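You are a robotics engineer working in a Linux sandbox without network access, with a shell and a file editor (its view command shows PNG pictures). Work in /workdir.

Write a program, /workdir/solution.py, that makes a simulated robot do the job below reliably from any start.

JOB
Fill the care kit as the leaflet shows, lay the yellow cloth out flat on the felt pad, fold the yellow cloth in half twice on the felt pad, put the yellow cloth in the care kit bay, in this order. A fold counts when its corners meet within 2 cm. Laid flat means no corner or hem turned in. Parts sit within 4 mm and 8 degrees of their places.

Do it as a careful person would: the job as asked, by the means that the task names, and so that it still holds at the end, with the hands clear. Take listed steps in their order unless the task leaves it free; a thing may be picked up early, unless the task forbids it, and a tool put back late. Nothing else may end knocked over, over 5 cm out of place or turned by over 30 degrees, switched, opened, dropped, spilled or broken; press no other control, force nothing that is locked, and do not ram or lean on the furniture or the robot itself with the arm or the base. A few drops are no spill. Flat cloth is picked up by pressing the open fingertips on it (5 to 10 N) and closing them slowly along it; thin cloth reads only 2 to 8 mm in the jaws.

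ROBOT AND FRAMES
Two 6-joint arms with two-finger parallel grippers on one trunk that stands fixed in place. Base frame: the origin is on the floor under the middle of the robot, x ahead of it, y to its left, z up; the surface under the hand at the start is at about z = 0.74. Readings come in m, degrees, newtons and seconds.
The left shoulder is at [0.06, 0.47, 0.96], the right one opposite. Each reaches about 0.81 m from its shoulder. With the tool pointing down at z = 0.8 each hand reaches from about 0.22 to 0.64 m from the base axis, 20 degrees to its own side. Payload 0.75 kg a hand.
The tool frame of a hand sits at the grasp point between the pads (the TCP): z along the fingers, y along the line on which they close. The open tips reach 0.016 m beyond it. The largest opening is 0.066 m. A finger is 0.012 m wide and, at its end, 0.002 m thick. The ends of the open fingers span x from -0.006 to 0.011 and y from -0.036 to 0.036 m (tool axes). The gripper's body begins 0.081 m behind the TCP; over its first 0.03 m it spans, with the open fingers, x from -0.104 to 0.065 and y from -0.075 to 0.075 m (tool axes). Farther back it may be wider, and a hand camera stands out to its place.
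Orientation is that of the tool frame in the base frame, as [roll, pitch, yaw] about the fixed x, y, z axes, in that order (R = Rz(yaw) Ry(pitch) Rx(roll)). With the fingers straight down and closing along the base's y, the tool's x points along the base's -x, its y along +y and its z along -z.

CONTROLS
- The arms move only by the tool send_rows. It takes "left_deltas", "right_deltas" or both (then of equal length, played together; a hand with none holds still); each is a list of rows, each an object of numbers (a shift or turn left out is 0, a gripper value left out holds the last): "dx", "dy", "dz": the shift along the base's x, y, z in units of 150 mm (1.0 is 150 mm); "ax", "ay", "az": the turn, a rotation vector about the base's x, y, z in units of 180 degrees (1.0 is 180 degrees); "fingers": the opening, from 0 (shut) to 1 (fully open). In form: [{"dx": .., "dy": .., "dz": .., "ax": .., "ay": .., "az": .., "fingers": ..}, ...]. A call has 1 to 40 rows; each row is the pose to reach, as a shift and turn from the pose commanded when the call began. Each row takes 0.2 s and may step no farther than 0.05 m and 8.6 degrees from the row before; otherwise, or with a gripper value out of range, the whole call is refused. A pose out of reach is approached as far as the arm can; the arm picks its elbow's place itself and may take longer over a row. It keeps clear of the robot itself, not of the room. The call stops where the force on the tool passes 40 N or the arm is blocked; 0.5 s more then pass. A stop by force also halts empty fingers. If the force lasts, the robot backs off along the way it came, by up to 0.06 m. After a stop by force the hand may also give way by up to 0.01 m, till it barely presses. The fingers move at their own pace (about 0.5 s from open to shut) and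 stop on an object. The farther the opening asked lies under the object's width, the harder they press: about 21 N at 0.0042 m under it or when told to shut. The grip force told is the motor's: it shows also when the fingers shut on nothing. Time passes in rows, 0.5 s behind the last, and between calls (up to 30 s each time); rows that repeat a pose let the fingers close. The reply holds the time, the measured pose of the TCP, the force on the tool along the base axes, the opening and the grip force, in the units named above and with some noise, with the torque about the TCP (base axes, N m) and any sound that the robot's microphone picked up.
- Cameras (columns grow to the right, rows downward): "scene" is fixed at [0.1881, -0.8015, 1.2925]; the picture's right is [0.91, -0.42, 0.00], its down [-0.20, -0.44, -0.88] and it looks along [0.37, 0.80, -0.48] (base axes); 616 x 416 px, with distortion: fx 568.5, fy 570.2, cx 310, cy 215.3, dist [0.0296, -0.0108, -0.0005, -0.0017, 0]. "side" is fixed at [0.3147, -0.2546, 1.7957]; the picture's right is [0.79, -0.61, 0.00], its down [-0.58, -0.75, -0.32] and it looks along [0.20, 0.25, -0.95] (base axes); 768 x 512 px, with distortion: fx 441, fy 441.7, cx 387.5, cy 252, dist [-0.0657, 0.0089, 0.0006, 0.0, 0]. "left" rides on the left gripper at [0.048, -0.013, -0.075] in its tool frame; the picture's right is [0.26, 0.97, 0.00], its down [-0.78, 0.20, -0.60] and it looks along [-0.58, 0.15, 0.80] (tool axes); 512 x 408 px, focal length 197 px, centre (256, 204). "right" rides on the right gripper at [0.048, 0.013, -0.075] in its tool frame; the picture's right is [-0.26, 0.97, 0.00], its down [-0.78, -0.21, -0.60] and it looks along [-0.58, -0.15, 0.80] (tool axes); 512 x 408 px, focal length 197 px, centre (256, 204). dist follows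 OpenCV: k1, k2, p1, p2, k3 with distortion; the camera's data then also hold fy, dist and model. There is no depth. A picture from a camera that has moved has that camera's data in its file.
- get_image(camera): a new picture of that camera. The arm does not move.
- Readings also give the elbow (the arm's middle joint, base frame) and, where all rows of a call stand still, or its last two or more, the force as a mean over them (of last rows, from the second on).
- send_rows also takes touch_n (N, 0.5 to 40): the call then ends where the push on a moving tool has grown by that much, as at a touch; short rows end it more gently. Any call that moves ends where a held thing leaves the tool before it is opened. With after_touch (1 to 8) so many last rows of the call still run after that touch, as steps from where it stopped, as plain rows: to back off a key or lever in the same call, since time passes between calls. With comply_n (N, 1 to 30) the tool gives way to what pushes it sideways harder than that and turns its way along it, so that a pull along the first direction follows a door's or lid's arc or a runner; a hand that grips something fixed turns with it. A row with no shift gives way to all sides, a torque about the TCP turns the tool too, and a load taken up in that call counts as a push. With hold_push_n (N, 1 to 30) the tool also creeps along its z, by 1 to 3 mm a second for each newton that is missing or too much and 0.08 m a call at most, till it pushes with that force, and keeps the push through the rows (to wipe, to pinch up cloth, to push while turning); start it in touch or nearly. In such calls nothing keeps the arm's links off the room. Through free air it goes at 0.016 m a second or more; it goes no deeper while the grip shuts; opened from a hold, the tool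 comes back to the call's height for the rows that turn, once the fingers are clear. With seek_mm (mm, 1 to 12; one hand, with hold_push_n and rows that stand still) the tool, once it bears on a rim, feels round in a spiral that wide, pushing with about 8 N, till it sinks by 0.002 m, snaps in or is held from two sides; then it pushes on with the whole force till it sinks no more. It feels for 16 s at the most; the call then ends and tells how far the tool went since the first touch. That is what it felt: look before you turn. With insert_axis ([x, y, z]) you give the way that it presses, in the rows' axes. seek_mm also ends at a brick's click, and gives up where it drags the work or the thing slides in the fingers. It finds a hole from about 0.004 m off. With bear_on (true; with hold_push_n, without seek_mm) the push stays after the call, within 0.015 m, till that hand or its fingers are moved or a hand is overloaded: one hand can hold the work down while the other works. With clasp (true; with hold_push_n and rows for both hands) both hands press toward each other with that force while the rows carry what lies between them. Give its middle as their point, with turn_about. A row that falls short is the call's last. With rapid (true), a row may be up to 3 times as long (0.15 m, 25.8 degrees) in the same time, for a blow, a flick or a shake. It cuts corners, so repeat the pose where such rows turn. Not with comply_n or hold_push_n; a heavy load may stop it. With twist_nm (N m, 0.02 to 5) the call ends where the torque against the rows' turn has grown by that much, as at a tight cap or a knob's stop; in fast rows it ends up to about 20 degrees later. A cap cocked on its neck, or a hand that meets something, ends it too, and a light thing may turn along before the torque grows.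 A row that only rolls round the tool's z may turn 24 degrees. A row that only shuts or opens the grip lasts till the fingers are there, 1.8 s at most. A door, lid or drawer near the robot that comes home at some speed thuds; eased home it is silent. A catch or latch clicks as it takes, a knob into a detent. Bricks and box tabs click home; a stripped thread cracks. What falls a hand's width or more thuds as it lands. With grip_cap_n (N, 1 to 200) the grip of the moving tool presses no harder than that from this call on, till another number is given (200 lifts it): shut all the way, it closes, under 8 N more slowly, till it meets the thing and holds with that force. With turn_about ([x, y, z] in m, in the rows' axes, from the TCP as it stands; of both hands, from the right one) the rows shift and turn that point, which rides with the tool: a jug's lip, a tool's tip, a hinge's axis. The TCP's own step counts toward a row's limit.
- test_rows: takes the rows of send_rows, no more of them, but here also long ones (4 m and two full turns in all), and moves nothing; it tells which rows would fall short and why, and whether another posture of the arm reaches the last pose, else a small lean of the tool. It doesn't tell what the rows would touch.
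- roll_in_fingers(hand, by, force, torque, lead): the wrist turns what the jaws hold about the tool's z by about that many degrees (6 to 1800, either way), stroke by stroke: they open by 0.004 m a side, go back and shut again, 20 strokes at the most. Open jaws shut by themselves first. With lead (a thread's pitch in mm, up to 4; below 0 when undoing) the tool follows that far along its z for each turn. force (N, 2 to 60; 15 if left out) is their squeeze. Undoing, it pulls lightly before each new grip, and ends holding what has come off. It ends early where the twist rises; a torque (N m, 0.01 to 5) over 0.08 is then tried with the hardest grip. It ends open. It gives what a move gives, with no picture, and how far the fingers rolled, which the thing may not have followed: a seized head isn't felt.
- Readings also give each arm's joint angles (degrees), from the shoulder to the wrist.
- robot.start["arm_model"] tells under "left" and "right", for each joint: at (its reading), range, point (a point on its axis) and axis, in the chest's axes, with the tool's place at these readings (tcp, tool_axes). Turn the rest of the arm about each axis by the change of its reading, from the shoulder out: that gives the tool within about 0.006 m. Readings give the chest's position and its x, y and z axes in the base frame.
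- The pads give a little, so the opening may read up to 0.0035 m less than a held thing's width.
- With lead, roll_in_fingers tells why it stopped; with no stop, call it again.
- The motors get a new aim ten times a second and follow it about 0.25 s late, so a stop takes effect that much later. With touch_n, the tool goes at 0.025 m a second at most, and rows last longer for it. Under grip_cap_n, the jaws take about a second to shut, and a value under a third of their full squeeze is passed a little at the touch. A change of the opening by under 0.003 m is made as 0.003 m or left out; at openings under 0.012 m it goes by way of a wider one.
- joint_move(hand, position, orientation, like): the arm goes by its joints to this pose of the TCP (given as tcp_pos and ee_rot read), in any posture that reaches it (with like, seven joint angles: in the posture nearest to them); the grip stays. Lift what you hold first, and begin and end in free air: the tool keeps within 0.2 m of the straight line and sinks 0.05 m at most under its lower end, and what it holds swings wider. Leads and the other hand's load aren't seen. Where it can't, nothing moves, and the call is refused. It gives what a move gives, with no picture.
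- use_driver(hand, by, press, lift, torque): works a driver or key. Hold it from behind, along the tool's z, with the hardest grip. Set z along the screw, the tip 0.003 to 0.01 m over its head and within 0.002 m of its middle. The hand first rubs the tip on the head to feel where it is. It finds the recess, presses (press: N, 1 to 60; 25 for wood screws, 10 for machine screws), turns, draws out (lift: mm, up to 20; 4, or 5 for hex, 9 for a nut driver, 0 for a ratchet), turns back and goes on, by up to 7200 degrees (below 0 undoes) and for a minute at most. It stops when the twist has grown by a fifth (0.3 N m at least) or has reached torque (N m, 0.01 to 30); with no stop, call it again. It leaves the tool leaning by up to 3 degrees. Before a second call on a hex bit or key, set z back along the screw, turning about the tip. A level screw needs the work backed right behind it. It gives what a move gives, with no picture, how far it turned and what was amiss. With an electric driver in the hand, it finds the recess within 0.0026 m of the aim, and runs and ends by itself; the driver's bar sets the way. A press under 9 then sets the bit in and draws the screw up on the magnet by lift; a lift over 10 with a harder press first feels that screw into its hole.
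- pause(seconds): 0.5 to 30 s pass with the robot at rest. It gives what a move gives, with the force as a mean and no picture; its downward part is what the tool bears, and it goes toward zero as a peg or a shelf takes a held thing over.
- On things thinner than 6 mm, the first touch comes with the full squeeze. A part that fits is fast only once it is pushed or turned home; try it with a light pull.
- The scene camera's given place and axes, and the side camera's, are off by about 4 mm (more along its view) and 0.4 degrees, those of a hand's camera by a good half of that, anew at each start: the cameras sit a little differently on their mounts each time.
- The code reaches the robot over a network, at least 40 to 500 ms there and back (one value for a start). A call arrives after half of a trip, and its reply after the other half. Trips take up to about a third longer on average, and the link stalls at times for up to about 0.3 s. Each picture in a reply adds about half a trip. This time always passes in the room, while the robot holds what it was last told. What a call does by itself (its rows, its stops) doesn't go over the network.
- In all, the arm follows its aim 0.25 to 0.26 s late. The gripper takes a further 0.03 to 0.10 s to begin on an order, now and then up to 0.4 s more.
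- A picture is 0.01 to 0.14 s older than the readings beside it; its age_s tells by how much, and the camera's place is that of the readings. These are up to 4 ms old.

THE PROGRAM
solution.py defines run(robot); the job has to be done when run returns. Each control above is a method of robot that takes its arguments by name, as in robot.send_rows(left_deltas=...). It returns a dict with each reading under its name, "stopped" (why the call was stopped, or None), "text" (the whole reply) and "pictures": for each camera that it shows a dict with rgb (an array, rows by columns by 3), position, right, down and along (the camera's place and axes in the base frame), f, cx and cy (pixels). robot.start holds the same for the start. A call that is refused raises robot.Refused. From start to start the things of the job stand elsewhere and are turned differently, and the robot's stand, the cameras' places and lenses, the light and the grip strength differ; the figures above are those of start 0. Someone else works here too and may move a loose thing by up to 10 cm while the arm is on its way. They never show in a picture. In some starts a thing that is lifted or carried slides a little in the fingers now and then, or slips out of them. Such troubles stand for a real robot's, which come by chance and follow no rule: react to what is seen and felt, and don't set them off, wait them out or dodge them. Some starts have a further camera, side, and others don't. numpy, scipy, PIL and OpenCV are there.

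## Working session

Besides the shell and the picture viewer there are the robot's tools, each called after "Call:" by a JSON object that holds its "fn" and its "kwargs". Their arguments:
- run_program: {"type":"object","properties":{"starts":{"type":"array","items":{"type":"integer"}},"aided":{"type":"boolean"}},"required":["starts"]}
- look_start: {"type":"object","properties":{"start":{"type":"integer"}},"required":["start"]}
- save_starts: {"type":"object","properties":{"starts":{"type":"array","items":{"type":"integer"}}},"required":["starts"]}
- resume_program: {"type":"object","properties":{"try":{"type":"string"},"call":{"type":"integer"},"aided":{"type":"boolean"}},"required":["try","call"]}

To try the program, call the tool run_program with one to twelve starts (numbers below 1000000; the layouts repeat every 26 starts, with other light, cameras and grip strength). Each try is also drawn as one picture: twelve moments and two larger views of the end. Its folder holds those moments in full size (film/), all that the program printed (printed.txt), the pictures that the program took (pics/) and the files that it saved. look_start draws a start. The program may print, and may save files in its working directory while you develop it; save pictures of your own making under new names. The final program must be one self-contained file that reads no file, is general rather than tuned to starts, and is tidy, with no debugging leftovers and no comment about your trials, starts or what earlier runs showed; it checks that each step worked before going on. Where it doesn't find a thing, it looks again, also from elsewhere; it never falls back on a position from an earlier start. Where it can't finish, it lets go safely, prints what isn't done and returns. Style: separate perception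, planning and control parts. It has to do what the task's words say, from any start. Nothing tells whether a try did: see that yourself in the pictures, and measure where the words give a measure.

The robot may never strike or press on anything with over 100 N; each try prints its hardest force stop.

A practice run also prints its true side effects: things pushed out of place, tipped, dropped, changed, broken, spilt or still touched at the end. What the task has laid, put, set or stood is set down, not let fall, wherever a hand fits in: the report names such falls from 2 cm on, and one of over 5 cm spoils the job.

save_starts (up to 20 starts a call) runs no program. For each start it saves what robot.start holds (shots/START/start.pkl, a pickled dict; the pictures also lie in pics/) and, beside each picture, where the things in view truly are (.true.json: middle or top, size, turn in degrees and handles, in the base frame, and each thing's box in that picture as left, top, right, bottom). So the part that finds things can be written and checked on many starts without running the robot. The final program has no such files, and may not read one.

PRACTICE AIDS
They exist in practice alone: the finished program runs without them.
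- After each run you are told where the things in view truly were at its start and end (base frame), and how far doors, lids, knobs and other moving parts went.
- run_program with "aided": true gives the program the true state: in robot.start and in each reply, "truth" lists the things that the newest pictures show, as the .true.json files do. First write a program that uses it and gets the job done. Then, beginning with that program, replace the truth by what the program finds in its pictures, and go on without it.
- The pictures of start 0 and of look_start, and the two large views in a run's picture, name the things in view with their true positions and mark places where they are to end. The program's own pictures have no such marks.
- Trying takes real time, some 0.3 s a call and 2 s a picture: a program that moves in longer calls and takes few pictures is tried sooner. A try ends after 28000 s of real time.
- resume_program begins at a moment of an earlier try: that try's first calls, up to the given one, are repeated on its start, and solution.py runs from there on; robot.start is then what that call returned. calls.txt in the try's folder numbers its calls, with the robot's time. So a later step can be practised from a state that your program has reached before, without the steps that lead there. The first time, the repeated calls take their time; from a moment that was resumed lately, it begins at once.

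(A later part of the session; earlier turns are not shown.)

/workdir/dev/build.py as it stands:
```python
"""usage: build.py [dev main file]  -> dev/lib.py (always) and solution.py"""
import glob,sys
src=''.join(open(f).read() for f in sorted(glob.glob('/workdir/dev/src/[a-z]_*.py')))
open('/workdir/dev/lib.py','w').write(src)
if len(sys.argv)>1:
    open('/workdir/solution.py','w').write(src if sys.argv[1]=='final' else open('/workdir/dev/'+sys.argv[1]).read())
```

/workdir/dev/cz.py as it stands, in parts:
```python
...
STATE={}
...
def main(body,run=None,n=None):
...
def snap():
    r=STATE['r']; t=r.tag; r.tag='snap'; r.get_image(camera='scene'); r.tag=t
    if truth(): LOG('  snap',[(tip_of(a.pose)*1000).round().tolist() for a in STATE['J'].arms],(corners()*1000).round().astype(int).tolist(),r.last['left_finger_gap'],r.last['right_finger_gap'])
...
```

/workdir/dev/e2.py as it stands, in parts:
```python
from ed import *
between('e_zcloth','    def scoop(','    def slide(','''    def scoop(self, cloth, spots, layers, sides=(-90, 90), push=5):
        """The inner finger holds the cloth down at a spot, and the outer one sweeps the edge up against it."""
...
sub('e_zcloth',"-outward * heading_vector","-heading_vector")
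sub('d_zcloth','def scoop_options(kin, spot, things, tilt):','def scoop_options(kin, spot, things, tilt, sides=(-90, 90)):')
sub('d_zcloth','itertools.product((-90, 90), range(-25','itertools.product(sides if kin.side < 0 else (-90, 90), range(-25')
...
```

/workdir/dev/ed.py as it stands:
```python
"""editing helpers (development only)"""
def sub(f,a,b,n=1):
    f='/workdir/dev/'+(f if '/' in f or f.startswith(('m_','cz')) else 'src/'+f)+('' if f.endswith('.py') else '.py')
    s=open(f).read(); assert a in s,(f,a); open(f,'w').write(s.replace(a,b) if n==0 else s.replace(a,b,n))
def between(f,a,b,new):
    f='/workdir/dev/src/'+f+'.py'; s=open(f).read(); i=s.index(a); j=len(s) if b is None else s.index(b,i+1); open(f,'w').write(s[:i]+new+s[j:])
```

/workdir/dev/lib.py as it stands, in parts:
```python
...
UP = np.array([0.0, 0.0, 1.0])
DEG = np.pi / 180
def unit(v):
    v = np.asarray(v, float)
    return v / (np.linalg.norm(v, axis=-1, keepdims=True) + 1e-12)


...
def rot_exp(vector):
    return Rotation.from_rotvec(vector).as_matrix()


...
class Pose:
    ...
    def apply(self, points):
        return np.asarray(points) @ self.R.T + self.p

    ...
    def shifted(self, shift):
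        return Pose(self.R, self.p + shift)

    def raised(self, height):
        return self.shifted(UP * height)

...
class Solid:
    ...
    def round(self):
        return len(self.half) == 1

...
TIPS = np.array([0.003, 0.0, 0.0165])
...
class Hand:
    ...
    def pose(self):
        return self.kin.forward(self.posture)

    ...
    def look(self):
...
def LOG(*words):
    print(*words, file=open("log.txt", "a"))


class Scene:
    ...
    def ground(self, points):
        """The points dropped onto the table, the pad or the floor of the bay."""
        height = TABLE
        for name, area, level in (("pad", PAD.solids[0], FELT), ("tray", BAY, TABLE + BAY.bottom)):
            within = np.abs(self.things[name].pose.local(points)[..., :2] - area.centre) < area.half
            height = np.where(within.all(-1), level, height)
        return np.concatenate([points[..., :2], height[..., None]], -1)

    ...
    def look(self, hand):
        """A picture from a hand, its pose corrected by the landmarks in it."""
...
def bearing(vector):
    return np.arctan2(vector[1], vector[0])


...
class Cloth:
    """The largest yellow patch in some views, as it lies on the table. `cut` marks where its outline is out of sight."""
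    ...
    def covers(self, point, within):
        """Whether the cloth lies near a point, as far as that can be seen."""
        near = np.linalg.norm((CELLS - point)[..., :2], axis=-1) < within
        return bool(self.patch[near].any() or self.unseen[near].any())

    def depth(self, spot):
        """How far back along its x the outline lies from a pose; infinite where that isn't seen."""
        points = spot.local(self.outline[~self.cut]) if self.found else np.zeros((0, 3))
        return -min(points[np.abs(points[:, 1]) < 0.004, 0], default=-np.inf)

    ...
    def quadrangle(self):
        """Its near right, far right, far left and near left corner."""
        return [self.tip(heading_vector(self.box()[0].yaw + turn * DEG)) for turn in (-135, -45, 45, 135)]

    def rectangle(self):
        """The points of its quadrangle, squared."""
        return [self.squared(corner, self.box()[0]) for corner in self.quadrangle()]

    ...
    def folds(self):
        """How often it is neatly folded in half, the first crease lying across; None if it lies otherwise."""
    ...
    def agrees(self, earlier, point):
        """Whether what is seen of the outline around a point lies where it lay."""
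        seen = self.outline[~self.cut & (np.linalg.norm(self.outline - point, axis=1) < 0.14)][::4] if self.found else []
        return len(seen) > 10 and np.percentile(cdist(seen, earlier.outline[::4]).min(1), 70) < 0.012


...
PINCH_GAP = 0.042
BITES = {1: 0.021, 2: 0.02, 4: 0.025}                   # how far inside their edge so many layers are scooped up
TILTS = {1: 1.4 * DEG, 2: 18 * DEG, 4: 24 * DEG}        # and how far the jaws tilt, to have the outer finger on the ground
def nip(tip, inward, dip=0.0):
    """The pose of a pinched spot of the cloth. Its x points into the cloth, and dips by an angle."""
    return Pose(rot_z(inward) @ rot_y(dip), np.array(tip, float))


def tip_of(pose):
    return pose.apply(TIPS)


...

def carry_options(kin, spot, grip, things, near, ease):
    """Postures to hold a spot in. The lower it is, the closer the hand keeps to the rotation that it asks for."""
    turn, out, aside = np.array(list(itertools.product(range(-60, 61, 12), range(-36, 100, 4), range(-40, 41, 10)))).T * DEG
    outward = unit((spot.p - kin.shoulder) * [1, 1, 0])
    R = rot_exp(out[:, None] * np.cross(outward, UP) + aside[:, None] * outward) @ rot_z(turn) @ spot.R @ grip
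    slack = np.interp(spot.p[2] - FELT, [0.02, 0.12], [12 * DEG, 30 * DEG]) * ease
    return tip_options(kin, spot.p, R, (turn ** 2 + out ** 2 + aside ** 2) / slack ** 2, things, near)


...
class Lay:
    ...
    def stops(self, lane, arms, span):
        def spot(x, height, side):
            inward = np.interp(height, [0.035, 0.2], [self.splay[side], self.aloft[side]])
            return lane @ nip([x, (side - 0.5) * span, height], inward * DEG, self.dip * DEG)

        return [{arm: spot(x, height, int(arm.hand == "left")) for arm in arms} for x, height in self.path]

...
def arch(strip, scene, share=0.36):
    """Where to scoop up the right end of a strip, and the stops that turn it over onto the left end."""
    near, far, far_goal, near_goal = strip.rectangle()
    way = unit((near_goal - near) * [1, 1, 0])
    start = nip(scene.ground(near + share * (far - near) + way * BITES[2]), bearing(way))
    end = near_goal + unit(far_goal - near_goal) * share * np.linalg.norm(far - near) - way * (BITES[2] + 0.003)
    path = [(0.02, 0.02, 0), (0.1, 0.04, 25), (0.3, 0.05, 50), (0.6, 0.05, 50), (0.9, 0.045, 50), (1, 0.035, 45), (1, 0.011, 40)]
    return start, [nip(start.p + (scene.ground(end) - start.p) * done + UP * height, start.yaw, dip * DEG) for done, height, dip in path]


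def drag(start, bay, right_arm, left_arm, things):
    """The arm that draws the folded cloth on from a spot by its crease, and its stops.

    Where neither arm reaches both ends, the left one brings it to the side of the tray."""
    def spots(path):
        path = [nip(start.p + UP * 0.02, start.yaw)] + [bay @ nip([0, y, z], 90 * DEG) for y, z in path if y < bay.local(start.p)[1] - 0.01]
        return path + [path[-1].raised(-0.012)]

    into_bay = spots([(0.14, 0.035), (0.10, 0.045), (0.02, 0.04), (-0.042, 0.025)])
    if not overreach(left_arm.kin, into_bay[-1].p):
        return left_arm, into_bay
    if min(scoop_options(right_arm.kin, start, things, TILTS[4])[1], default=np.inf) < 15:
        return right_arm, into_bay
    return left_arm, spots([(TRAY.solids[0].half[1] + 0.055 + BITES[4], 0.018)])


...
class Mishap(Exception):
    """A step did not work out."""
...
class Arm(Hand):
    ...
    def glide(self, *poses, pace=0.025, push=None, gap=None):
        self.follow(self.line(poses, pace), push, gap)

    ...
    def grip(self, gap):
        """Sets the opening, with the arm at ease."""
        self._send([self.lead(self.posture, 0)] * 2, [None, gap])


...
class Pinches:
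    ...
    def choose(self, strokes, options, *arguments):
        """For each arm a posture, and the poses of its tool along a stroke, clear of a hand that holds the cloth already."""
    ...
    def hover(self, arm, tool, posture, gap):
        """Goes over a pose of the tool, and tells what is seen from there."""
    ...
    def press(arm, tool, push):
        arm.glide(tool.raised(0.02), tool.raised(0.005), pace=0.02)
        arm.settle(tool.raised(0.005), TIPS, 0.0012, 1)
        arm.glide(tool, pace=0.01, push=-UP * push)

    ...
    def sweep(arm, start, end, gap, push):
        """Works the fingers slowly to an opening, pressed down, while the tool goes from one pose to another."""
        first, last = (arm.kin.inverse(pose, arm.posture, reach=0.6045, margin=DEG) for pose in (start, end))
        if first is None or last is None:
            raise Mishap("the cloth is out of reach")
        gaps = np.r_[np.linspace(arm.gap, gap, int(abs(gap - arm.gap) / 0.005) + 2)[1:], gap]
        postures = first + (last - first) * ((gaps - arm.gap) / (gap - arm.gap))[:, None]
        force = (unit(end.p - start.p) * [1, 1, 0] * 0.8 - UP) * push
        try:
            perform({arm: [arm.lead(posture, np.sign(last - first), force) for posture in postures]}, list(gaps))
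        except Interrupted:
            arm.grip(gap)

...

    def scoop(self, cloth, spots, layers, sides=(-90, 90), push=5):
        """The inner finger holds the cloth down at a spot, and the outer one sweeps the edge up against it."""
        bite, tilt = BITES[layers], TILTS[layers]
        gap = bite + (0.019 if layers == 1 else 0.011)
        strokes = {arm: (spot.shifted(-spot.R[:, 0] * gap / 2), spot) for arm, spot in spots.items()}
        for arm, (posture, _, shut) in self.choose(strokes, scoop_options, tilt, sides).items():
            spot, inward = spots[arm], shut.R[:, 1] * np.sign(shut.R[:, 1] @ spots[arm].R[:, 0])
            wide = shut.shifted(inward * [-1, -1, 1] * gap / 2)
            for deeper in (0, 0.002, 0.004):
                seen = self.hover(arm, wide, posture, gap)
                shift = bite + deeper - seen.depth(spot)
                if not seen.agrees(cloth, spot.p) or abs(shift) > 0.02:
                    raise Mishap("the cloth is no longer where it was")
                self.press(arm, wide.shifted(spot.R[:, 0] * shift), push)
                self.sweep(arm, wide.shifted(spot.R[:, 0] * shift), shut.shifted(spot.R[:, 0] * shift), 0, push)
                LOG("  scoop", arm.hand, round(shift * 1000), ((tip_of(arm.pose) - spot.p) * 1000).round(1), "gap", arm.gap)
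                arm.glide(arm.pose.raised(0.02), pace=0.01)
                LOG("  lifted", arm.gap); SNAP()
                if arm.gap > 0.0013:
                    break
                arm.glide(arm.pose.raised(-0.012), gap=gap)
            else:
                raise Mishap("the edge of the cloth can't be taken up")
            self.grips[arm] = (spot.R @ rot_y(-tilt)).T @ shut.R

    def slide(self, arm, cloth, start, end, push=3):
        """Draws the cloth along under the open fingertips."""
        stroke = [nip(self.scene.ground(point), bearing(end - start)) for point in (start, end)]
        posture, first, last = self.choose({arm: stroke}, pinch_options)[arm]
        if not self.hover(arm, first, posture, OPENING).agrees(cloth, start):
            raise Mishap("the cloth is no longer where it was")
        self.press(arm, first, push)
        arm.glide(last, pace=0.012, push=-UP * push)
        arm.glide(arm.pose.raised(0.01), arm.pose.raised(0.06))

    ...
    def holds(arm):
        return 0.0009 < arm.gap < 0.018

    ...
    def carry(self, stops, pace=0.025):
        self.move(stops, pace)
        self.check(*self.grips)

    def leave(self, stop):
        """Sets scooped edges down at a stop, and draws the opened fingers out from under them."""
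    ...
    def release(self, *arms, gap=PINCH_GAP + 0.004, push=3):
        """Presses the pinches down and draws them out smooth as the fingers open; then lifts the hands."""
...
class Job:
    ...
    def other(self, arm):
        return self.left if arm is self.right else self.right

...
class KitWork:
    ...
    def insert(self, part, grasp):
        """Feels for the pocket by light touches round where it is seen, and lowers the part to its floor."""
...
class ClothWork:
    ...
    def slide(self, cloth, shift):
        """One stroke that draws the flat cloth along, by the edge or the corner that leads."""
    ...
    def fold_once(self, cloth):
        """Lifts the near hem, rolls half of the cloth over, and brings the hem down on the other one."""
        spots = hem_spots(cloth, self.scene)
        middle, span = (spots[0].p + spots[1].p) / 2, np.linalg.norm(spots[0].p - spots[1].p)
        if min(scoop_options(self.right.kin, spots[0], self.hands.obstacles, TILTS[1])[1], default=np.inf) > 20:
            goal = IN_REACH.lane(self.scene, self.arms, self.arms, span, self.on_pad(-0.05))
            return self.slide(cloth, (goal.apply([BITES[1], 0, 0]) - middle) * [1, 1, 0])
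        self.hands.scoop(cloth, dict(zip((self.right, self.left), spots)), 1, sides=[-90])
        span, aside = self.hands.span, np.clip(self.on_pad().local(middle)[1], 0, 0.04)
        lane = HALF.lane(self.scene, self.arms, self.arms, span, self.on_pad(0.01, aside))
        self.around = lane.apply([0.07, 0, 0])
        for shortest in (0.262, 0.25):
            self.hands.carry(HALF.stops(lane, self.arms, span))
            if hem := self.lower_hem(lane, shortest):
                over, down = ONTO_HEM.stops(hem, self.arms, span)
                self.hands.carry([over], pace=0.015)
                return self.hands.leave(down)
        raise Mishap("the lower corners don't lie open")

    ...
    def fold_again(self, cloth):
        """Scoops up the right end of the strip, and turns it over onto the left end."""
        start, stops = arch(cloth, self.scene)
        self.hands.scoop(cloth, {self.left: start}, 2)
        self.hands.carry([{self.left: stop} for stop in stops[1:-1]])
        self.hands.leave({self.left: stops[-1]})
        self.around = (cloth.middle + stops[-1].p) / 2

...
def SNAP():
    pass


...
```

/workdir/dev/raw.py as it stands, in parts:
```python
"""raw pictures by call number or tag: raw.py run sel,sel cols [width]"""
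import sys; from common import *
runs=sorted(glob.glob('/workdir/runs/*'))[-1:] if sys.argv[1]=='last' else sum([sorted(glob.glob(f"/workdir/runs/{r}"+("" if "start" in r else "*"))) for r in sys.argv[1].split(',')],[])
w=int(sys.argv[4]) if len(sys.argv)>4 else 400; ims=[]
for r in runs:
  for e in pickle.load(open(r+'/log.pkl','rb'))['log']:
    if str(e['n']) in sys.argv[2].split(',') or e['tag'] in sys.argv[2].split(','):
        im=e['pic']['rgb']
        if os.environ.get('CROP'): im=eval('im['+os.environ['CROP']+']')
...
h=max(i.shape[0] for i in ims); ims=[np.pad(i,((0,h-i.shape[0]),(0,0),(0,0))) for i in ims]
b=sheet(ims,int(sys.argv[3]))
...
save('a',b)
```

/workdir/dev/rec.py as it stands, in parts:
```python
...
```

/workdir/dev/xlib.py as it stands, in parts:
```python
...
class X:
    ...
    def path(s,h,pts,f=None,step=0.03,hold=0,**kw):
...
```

View /workdir/view/a.png

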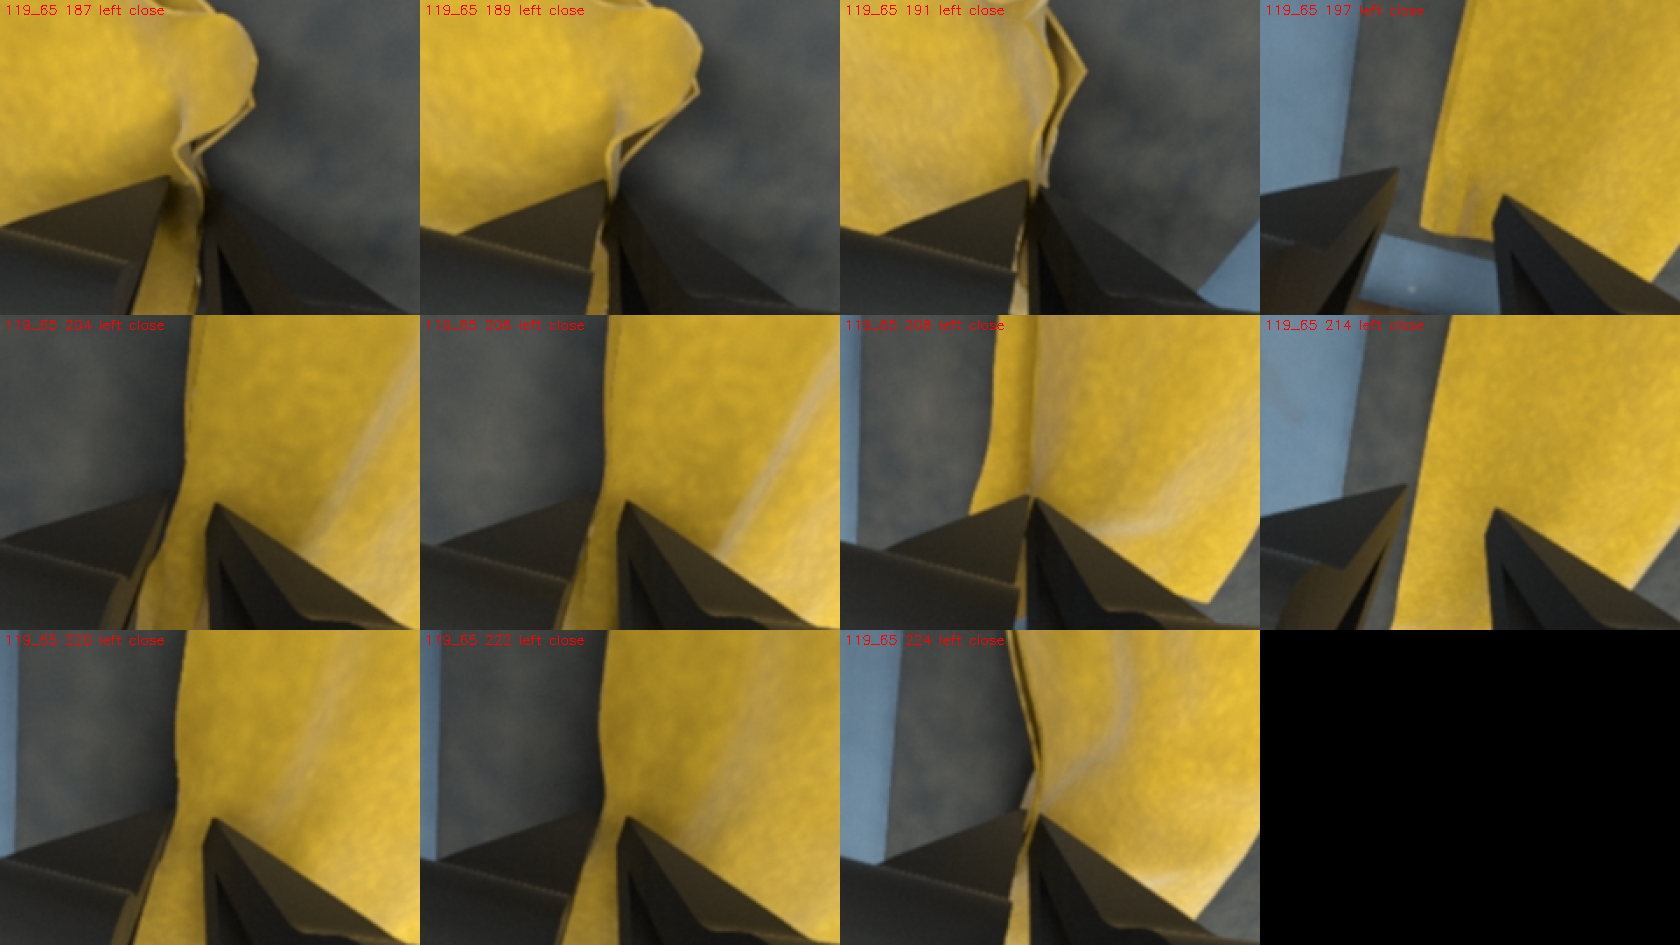

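```bash
cd /workdir/dev; cat > e.py <<'E'
from ed import *
between('d_zcloth','BITES = {','\n\ndef nip','''BITES = {1: 0.021, 2: 0.025, 4: 0.025}      # how far inside their edge so many layers are scooped up
LAYER = 0.0008      # the thickness of a layer under a fingertip
''')
sub('d_zcloth','''def carry_options(''','''def scoop_pose(spot, R, gap, tilt):
    """The tool with its outer fingertip on the ground and the inner one over a spot, turned from a rotation to a tilt."""
    closing = R[:, 1] * np.sign(R[:, 1] @ spot.R[:, 0])
    turn = rot_exp(unit(np.cross(closing, UP)) * (tilt - np.arcsin(closing[2])))
    return Pose(turn @ R, spot.p + turn @ closing * [-1, -1, 1] * gap / 2 - turn @ R @ TIPS)


def carry_options(''')
sub('d_zcloth','things, TILTS[4])','things, 8 * DEG)')
sub('g_cloth','self.hands.obstacles, TILTS[1])','self.hands.obstacles, 2 * DEG)')
sub('e_zcloth','* [1, 1, 0] * 0.8 - UP) * push','* [1, 1, 0] * min(0.8 * push, 4) - UP * push)')
between('e_zcloth','    def scoop(','    def slide(','''    def scoop(self, cloth, spots, layers, sides=(-90, 90)):
        """The inner finger holds the cloth down at a spot, and the outer one sweeps the edge up against it."""
        bite = BITES[layers]
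        strokes = {arm: (spot.shifted(-spot.R[:, 0] * bite / 2), spot) for arm, spot in spots.items()}
        for arm, (posture, _, tool) in self.choose(strokes, scoop_options, 2 * DEG * layers, sides).items():
            for deeper, aside in ((0, 0), (0.003, 0.006), (-0.003, -0.006), (0.002, 0), (0, 0.01)):
                spot, gap = spots[arm].shifted(spots[arm].R[:, 1] * aside), bite + deeper + 0.009
                seen = self.hover(arm, scoop_pose(spot, tool.R, gap, 2 * DEG * layers), posture, gap)
                shift = bite + deeper - seen.depth(spot)
                if not seen.agrees(cloth, spot.p) or abs(shift) > 0.02:
                    raise Mishap("the cloth is no longer where it was")
                spot = spot.shifted(spot.R[:, 0] * shift)
                if self.sweep_up(arm, spot, tool.R, layers):
                    break
                self.lay_back(arm, spot)
            else:
                raise Mishap("the edge of the cloth can't be taken up")
            self.grips[arm] = spot.R.T @ tool.R

    def sweep_up(self, arm, spot, R, layers):
        """One try at scooping, and a lift. Tells whether the jaws hold the cloth, with no layer left behind."""
        gap, push = arm.gap, 5 if layers == 1 else 10
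        tilts = np.full(2, LAYER * layers / gap)
        if layers > 1:
            tilts = self.feel_tilt(arm, spot, R, tilts[0], push) + np.array([-0.5, 2.4]) * DEG * layers
        wide, shut = scoop_pose(spot, R, gap, tilts[0]), scoop_pose(spot, R, 0, tilts[1])
        arm.glide(wide, push=-UP * push) if layers > 1 else self.press(arm, wide, push)
        self.sweep(arm, wide, shut, 0, push)
        LOG("  scoop", arm.hand, (tilts / DEG).round(1), ((tip_of(arm.pose) - spot.p) * 1000).round(1), "gap", arm.gap)
        arm.glide(arm.pose.raised(0.02), pace=0.01)
        if layers == 1 or not self.holds(arm):
            LOG("  lifted", arm.gap)
            return arm.gap > 0.0013
        arm.glide(shut.shifted(spot.R @ [0.025, 0, 0.042]), pace=0.012)
        seen = Cloth([self.scene.look(arm)], self.scene)
        beside = 0.022 * np.sign(arm.pose.R[:, 0] @ spot.R[:, 1])
        LOG("  lifted", arm.gap, [int(seen.covers(spot.apply([x, beside, 0]), 0.003)) for x in np.arange(-0.03, 0.021, 0.005)]); SNAP()
        return arm.gap > 0.0013 and not seen.covers(spot.apply([-0.008, beside, 0]), 0.003)

    def feel_tilt(self, arm, spot, R, guess, push):
        """The tilt at which both fingertips bear, from the hand's heights as it rests on the one and on the other."""
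        poses = [scoop_pose(spot, R, arm.gap, guess + offset * DEG) for offset in (-4, 5)]
        self.press(arm, poses[0], push)
        first = arm.pose
        arm.glide(poses[1], push=-UP * push)
        tilts = [np.arcsin(pose.R[2, 1]) * np.sign(R[:, 1] @ spot.R[:, 0]) for pose in (first, arm.pose)]
        felt = np.mean(tilts) + (tip_of(first) - tip_of(arm.pose))[2] / arm.gap
        LOG("  felt", round(felt / DEG, 1), round(guess / DEG, 1))
        return felt if abs(felt - guess) < 3 * DEG else guess

    @staticmethod
    def lay_back(arm, spot):
        """Brings what the jaws may hold back to a spot, and lets it go."""
        tool = Pose(arm.pose.R, spot.apply([-0.006, 0, 0.007]) - arm.pose.R @ TIPS)
        arm.glide(tool, pace=0.012)
        arm.grip(0.025)
        arm.glide(tool.shifted(spot.R @ [-0.008, 0, 0.035]))

''')
sub('d_zcloth','[(0.02, 0.02, 0), (0.1, 0.04, 25), ','[(0.15, 0.045, 25), ')
sub('g_cloth','for stop in stops[1:-1]])','for stop in stops[:-1]])')
sub('d_zcloth','path = [nip(start.p + UP * 0.02, start.yaw)] + [bay','path = [nip(start.apply([0, 0, 0.03]), start.yaw)] + [bay')
E
PYTHONPATH=. python e.py; cat > m_r.py <<'E'
import sys; sys.path.insert(0,'/workdir/dev')
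from cz import *
STATE['real']=400
def body(J,W,r):
    c=W.look(W.around,.36); c.folds()
    rect=c.rectangle(); c.rectangle=lambda: rect[::-1]
    W.fold_again(c)
    c=W.look(W.around,.36); c.folds()
    near, far = (corner.point for corner in c.quadrangle()[3:1:-1])
    inward = -unit(np.cross(UP, far - near))
    start = nip(J.scene.ground((near + far) / 2 + inward * BITES[4]), bearing(inward))
    W.hands.scoop(c,{J.left:start},4)
    W.hands.carry([{J.left:nip(start.p+UP*z+[0,y,0],start.yaw)} for y,z in ((0,.03),(.05,.035),(.1,.045),(.15,.025),(.15,.013))],pace=.015); snap()
    W.hands.release(J.left,gap=.03,push=2)
    c=W.look(W.around+[0,.15,0],.36); c.folds()
run=main(body,[('113_start65',170),('113_start58',248),('113_start57',350)])
E
python build.py m_r.py; python names.py lib.py
```

```text
unused: ['__matmul__']
unknown attrs: ['Refused', 'get_image', 'start']
```

Call:
{"fn": "resume_program", "kwargs": {"try": "113_start65", "call": 170, "aided": true}}

```text
start 65: the program ran to its end; ended at 414 s after 49 calls; force stops 0; side effects: none; picture: runs/120_start65/film.png
truly, at the start (base frame, m): care kit tray middle [0.561, -0.123, 0.753], turned -91.0 degrees; small oil bottle middle [0.792, -0.271, 0.783], turned -71.0 degrees; beeswax tin middle [0.707, -0.3, 0.752], turned -73.0 degrees; round wax dauber middle [0.603, -0.283, 0.776], turned -112.0 degrees; cork rubbing block middle [0.562, -0.363, 0.756], turned -119.0 degrees; cream filler stick middle [0.415, -0.337, 0.774], turned -74.0 degrees; orange filler stick middle [0.441, -0.277, 0.774], turned -74.0 degrees; red filler stick middle [0.455, -0.325, 0.774], turned -74.0 degrees; black filler stick middle [0.401, -0.289, 0.774], turned -74.0 degrees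; yellow cloth middle [0.59, 0.24, 0.763], its own corners [[0.555, 0.229, 0.744], [0.61, 0.159, 0.744], [0.53, 0.21, 0.769], [0.662, 0.332, 0.748]], 20% lying open; felt pad top [0.605, 0.215, 0.743], turned -90.0 degrees; care kit bay top [0.507, -0.122, 0.746], turned -91.0 degrees; orange pocket tape middle [0.298, -1.11, 0.753], turned -90.0 degrees
truly, at the end (base frame, m): care kit tray middle [0.561, -0.123, 0.753], turned -91.0 degrees; small oil bottle middle [0.792, -0.271, 0.783], turned -71.0 degrees; beeswax tin middle [0.707, -0.3, 0.752], turned -73.0 degrees; round wax dauber middle [0.603, -0.283, 0.776], turned -112.0 degrees; cork rubbing block middle [0.562, -0.363, 0.756], turned -119.0 degrees; cream filler stick middle [0.415, -0.337, 0.774], turned -74.0 degrees; orange filler stick middle [0.441, -0.277, 0.774], turned -74.0 degrees; red filler stick middle [0.455, -0.325, 0.774], turned -74.0 degrees; black filler stick middle [0.401, -0.289, 0.774], turned -74.0 degrees; yellow cloth middle [0.529, 0.132, 0.75], its own corners [[0.474, 0.047, 0.744], [0.443, 0.211, 0.746], [0.49, 0.039, 0.75], [0.478, 0.054, 0.75]], 31% lying open; felt pad top [0.605, 0.215, 0.743], turned -90.0 degrees; care kit bay top [0.507, -0.122, 0.746], turned -91.0 degrees; wax stick block middle [0.428, -0.307, 0.749], turned -74.0 degrees; leaflet middle [0.911, 0.087, 0.873], turned -88.0 degrees
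Traceback (most recent call last):
  File "/workdir/dev/cz.py", line 48, in run_
    try: body(J,J.W,r)
         ~~~~^^^^^^^^^
  File "solution.py", line 12, in body
    W.hands.scoop(c,{J.left:start},4)
    ~~~~~~~~~~~~~^^^^^^^^^^^^^^^^^^^^
  File "/workdir/dev/lib.py", line 2159, in scoop
    raise Mishap("the cloth is no longer where it was")
lib.Mishap: the cloth is no longer where it was

real 116 sim 414.2 calls 219 pics 11
```

```bash
cd /workdir/dev; cut -c1-250 ../runs/120_start65/log.txt; python raw.py 120 fold_again 4 440
```

```text
shape 0.514 [146. 291.] [141, 294, 136, 281] 0.94 [0.6, 0.6, 0.8, 1.1] [[1, -6], [134, -9], [140, 16], [6, 0]] (0.51, [[0, 0, 0], [-11, 275, 0], [-18, 260, 6], [8, 7, 17]], [18, 20, 255, 261, 269, 275])
[176] t=343 fold_again
  choose 0.0 [[20.0, 43.0, 84.0, 5.0, 52.0, 19.0]]
  felt 2.6 2.7
  scoop left [1.6 7.4] [0.2 2.9 2.3] gap 0.0019
  lifted 0.0019 [0, 0, 0, 0, 0, 0, 0, 0, 0, 0, 1]
  snap [[517.0, 265.0, 784.0], [379.0, -472.0, 982.0]] [[477, 40, 744], [475, 269, 800], [471, 265, 807], [480, 51, 754]] 0.0019 0.0143
  leave [[1.0, -0.0, -0.0]]
  snap [[526.0, 64.0, 754.0], [379.0, -472.0, 982.0]] [[476, 40, 744], [441, 212, 745], [495, 45, 773], [479, 49, 749]] 0.0015 0.0143
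shape 0.335 [159. 224.] [140, 140, 151, 212] 0.73 [1.8, 0.6, 1.8, 0.9] [[0, -2], [132, 4], [167, -34], [34, 38]] (0.32, [[0, 0, 0], [-35, 172, 1], [8, -6, 12], [3, 8, 5]], [10, 16, 16, 168, 176, 183])
  choose 0.0 [[27.0, 54.0, 62.0, 9.0, 65.0, -5.0]]
  felt 2.0 5.4
  scoop left [ 3.4 15. ] [ 9.1 10.3  1.7] gap 0.0022
  lifted 0.002 [0, 0, 0, 0, 1, 1, 1, 1, 1, 1, 1]
  snap [[514.0, 163.0, 783.0], [379.0, -472.0, 983.0]] [[474, 47, 744], [451, 212, 744], [490, 39, 750], [478, 54, 750]] 0.002 0.0143
ck 219
```

View /workdir/view/a.png

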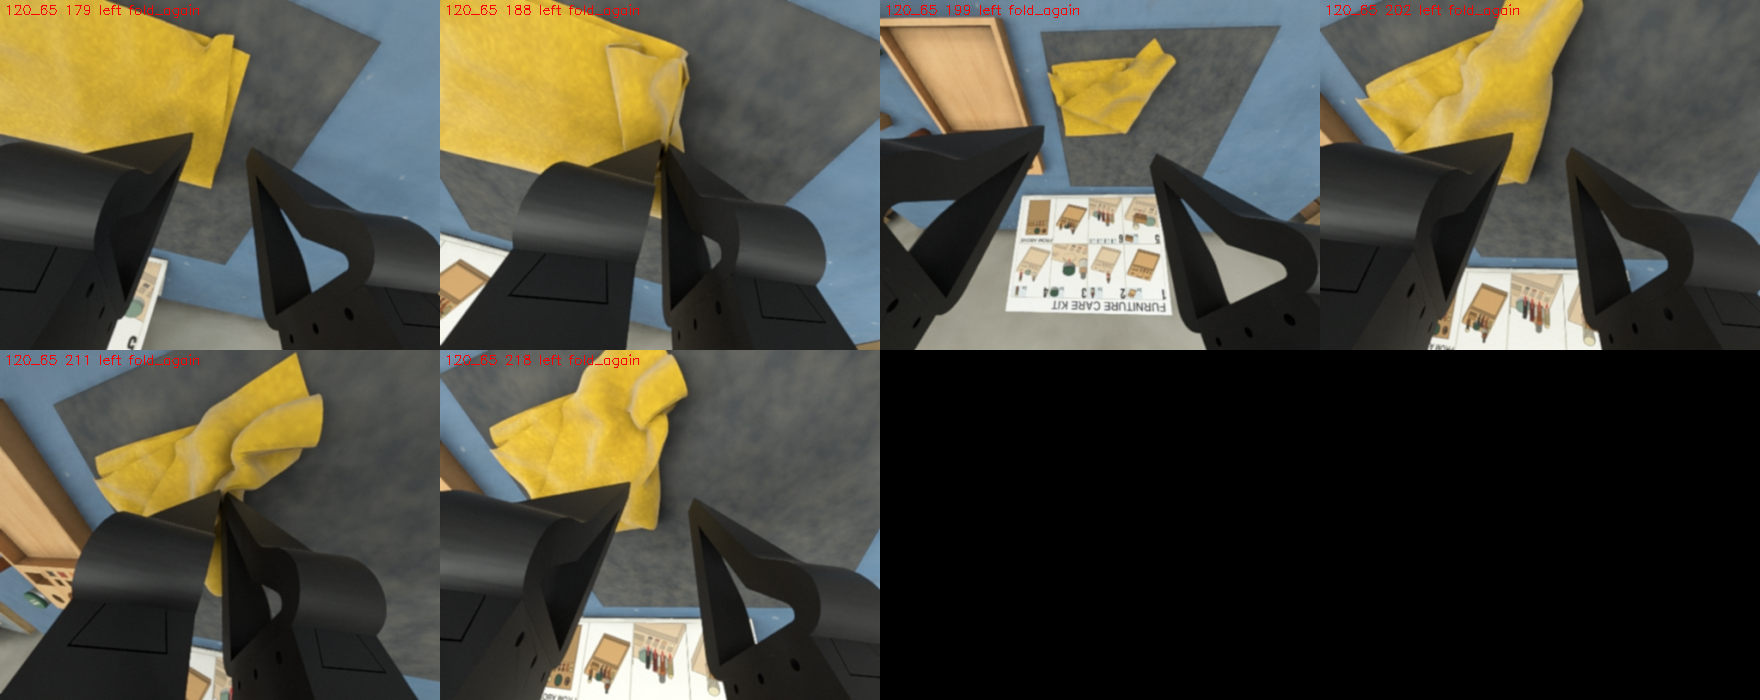

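```bash
cd /workdir/dev; cat > m_r.py <<'E'
import sys; sys.path.insert(0,'/workdir/dev')
from cz import *
STATE['real']=400
BITES[2]=.038
def body(J,W,r):
    c=W.look(W.around,.3); c.folds()
    rect=c.rectangle(); c.rectangle=lambda: rect[::-1]
    start, stops = arch(c, W.scene)
    W.hands.scoop(c, {J.left: start}, 2); r.tag='x'
    W.hands.carry([{J.left: s} for s in stops[:3]]); r.get_image(camera='left')
    W.hands.carry([{J.left: s} for s in stops[3:-1]]); r.get_image(camera='left')
    W.hands.leave({J.left: stops[-1]}); r.get_image(camera='left')
    c=W.look(W.around,.25); c.folds()
run=main(body,[('113_start65',170),('113_start58',248),('113_start57',350)])
E
python build.py m_r.py
```

```text
(no output)
```

Call:
{"fn": "resume_program", "kwargs": {"try": "113_start65", "call": 170, "aided": true}}

```text
start 65: the program ran to its end; ended at 466 s after 86 calls; force stops 0; side effects: ck cloth is still touched; picture: runs/121_start65/film.png
truly, at the start (base frame, m): care kit tray middle [0.561, -0.123, 0.753], turned -91.0 degrees; small oil bottle middle [0.792, -0.271, 0.783], turned -71.0 degrees; beeswax tin middle [0.707, -0.3, 0.752], turned -73.0 degrees; round wax dauber middle [0.603, -0.283, 0.776], turned -112.0 degrees; cork rubbing block middle [0.562, -0.363, 0.756], turned -119.0 degrees; cream filler stick middle [0.415, -0.337, 0.774], turned -74.0 degrees; orange filler stick middle [0.441, -0.277, 0.774], turned -74.0 degrees; red filler stick middle [0.455, -0.325, 0.774], turned -74.0 degrees; black filler stick middle [0.401, -0.289, 0.774], turned -74.0 degrees; yellow cloth middle [0.59, 0.24, 0.763], its own corners [[0.555, 0.229, 0.744], [0.61, 0.159, 0.744], [0.53, 0.21, 0.769], [0.662, 0.332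, 0.748]], 20% lying open; felt pad top [0.605, 0.215, 0.743], turned -90.0 degrees; care kit bay top [0.507, -0.122, 0.746], turned -91.0 degrees; orange pocket tape middle [0.298, -1.11, 0.753], turned -90.0 degrees
truly, at the end (base frame, m): care kit tray middle [0.561, -0.123, 0.753], turned -91.0 degrees; small oil bottle middle [0.792, -0.271, 0.783], turned -71.0 degrees; beeswax tin middle [0.707, -0.3, 0.752], turned -73.0 degrees; round wax dauber middle [0.603, -0.283, 0.776], turned -112.0 degrees; cork rubbing block middle [0.562, -0.363, 0.756], turned -119.0 degrees; cream filler stick middle [0.415, -0.337, 0.774], turned -74.0 degrees; orange filler stick middle [0.441, -0.277, 0.774], turned -74.0 degrees; red filler stick middle [0.455, -0.325, 0.774], turned -74.0 degrees; black filler stick middle [0.401, -0.289, 0.774], turned -74.0 degrees; yellow cloth middle [0.535, 0.184, 0.747], its own corners [[0.476, 0.043, 0.744], [0.486, 0.315, 0.746], [0.473, 0.312, 0.773], [0.48, 0.051, 0.755]], 49% lying open; felt pad top [0.605, 0.215, 0.743], turned -90.0 degrees; care kit bay top [0.507, -0.122, 0.746], turned -91.0 degrees; wax stick block middle [0.428, -0.307, 0.749], turned -74.0 degrees; leaflet middle [0.911, 0.087, 0.873], turned -88.0 degrees
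Traceback (most recent call last):
  File "/workdir/dev/cz.py", line 48, in run_
    try: body(J,J.W,r)
         ~~~~^^^^^^^^^
  File "solution.py", line 9, in body
    W.hands.scoop(c, {J.left: start}, 2); r.tag='x'
    ~~~~~~~~~~~~~^^^^^^^^^^^^^^^^^^^^^^^
  File "/workdir/dev/lib.py", line 2165, in scoop
    raise Mishap("the edge of the cloth can't be taken up")
lib.Mishap: the edge of the cloth can't be taken up

real 231 sim 466.4 calls 256 pics 17
```

```bash
cd /workdir/dev; cut -c1-250 ../runs/121_start65/log.txt; python raw.py 121 x, 4 440
```

```text
   reg left tray r0 sup 0.85 n 138 chi 16.7
shape 0.513 [147. 293.] [141, 296, 136, 280] 0.94 [0.5, 0.6, 0.9, 1.3] [[1, -6], [134, -11], [141, 17], [6, -1]] (0.51, [[0, 0, 0], [-11, 275, 0], [-18, 260, 6], [8, 7, 17]], [18, 20, 255, 261, 269, 275])
  choose 0.0 [[21.0, 44.0, 82.0, 5.0, 52.0, 20.0]]
  felt 1.6 2.0
  scoop left [0.6 6.4] [2.6 4.1 1.5] gap 0.0034
  lifted 0.0027 [0, 0, 0, 1, 1, 1, 1, 1, 1, 1, 1]
  snap [[519.0, 251.0, 785.0], [380.0, -471.0, 983.0]] [[476, 39, 744], [491, 280, 783], [463, 259, 808], [482, 47, 760]] 0.0027 0.0143
  felt 1.5 1.8
  scoop left [0.5 6.3] [2.3 4.3 1.4] gap 0.0036
  lifted 0.0031 [0, 0, 1, 1, 1, 1, 1, 1, 1, 1, 1]
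  snap [[524.0, 244.0, 783.0], [379.0, -471.0, 983.0]] [[475, 40, 744], [489, 273, 794], [473, 252, 823], [480, 47, 756]] 0.0031 0.0143
  felt 1.6 2.1
  scoop left [0.6 6.4] [3.6 7.  1.4] gap 0.0027
  lifted 0.0027 [0, 0, 0, 0, 1, 1, 1, 1, 1, 1, 1]
  snap [[512.0, 249.0, 784.0], [379.0, -472.0, 983.0]] [[475, 40, 744], [488, 276, 779], [469, 245, 809], [480, 47, 756]] 0.0027 0.0143
  felt 1.7 1.9
  scoop left [0.7 6.5] [3.2 2.5 1.5] gap 0.0024
  lifted 0.0024 [0, 0, 0, 0, 1, 1, 1, 1, 1, 1, 1]
  snap [[518.0, 242.0, 784.0], [379.0, -472.0, 984.0]] [[475, 40, 744], [482, 267, 787], [472, 242, 824], [480, 47, 756]] 0.0024 0.0143
  felt 1.7 1.9
  scoop left [0.7 6.5] [3.4 2.  1.8] gap 0.0024
  lifted 0.0024 [0, 0, 1, 1, 1, 1, 1, 1, 1, 1, 1]
  snap [[527.0, 247.0, 784.0], [379.0, -471.0, 984.0]] [[475, 42, 744], [503, 283, 779], [473, 268, 819], [479, 50, 755]] 0.0024 0.0143
ck 256
```

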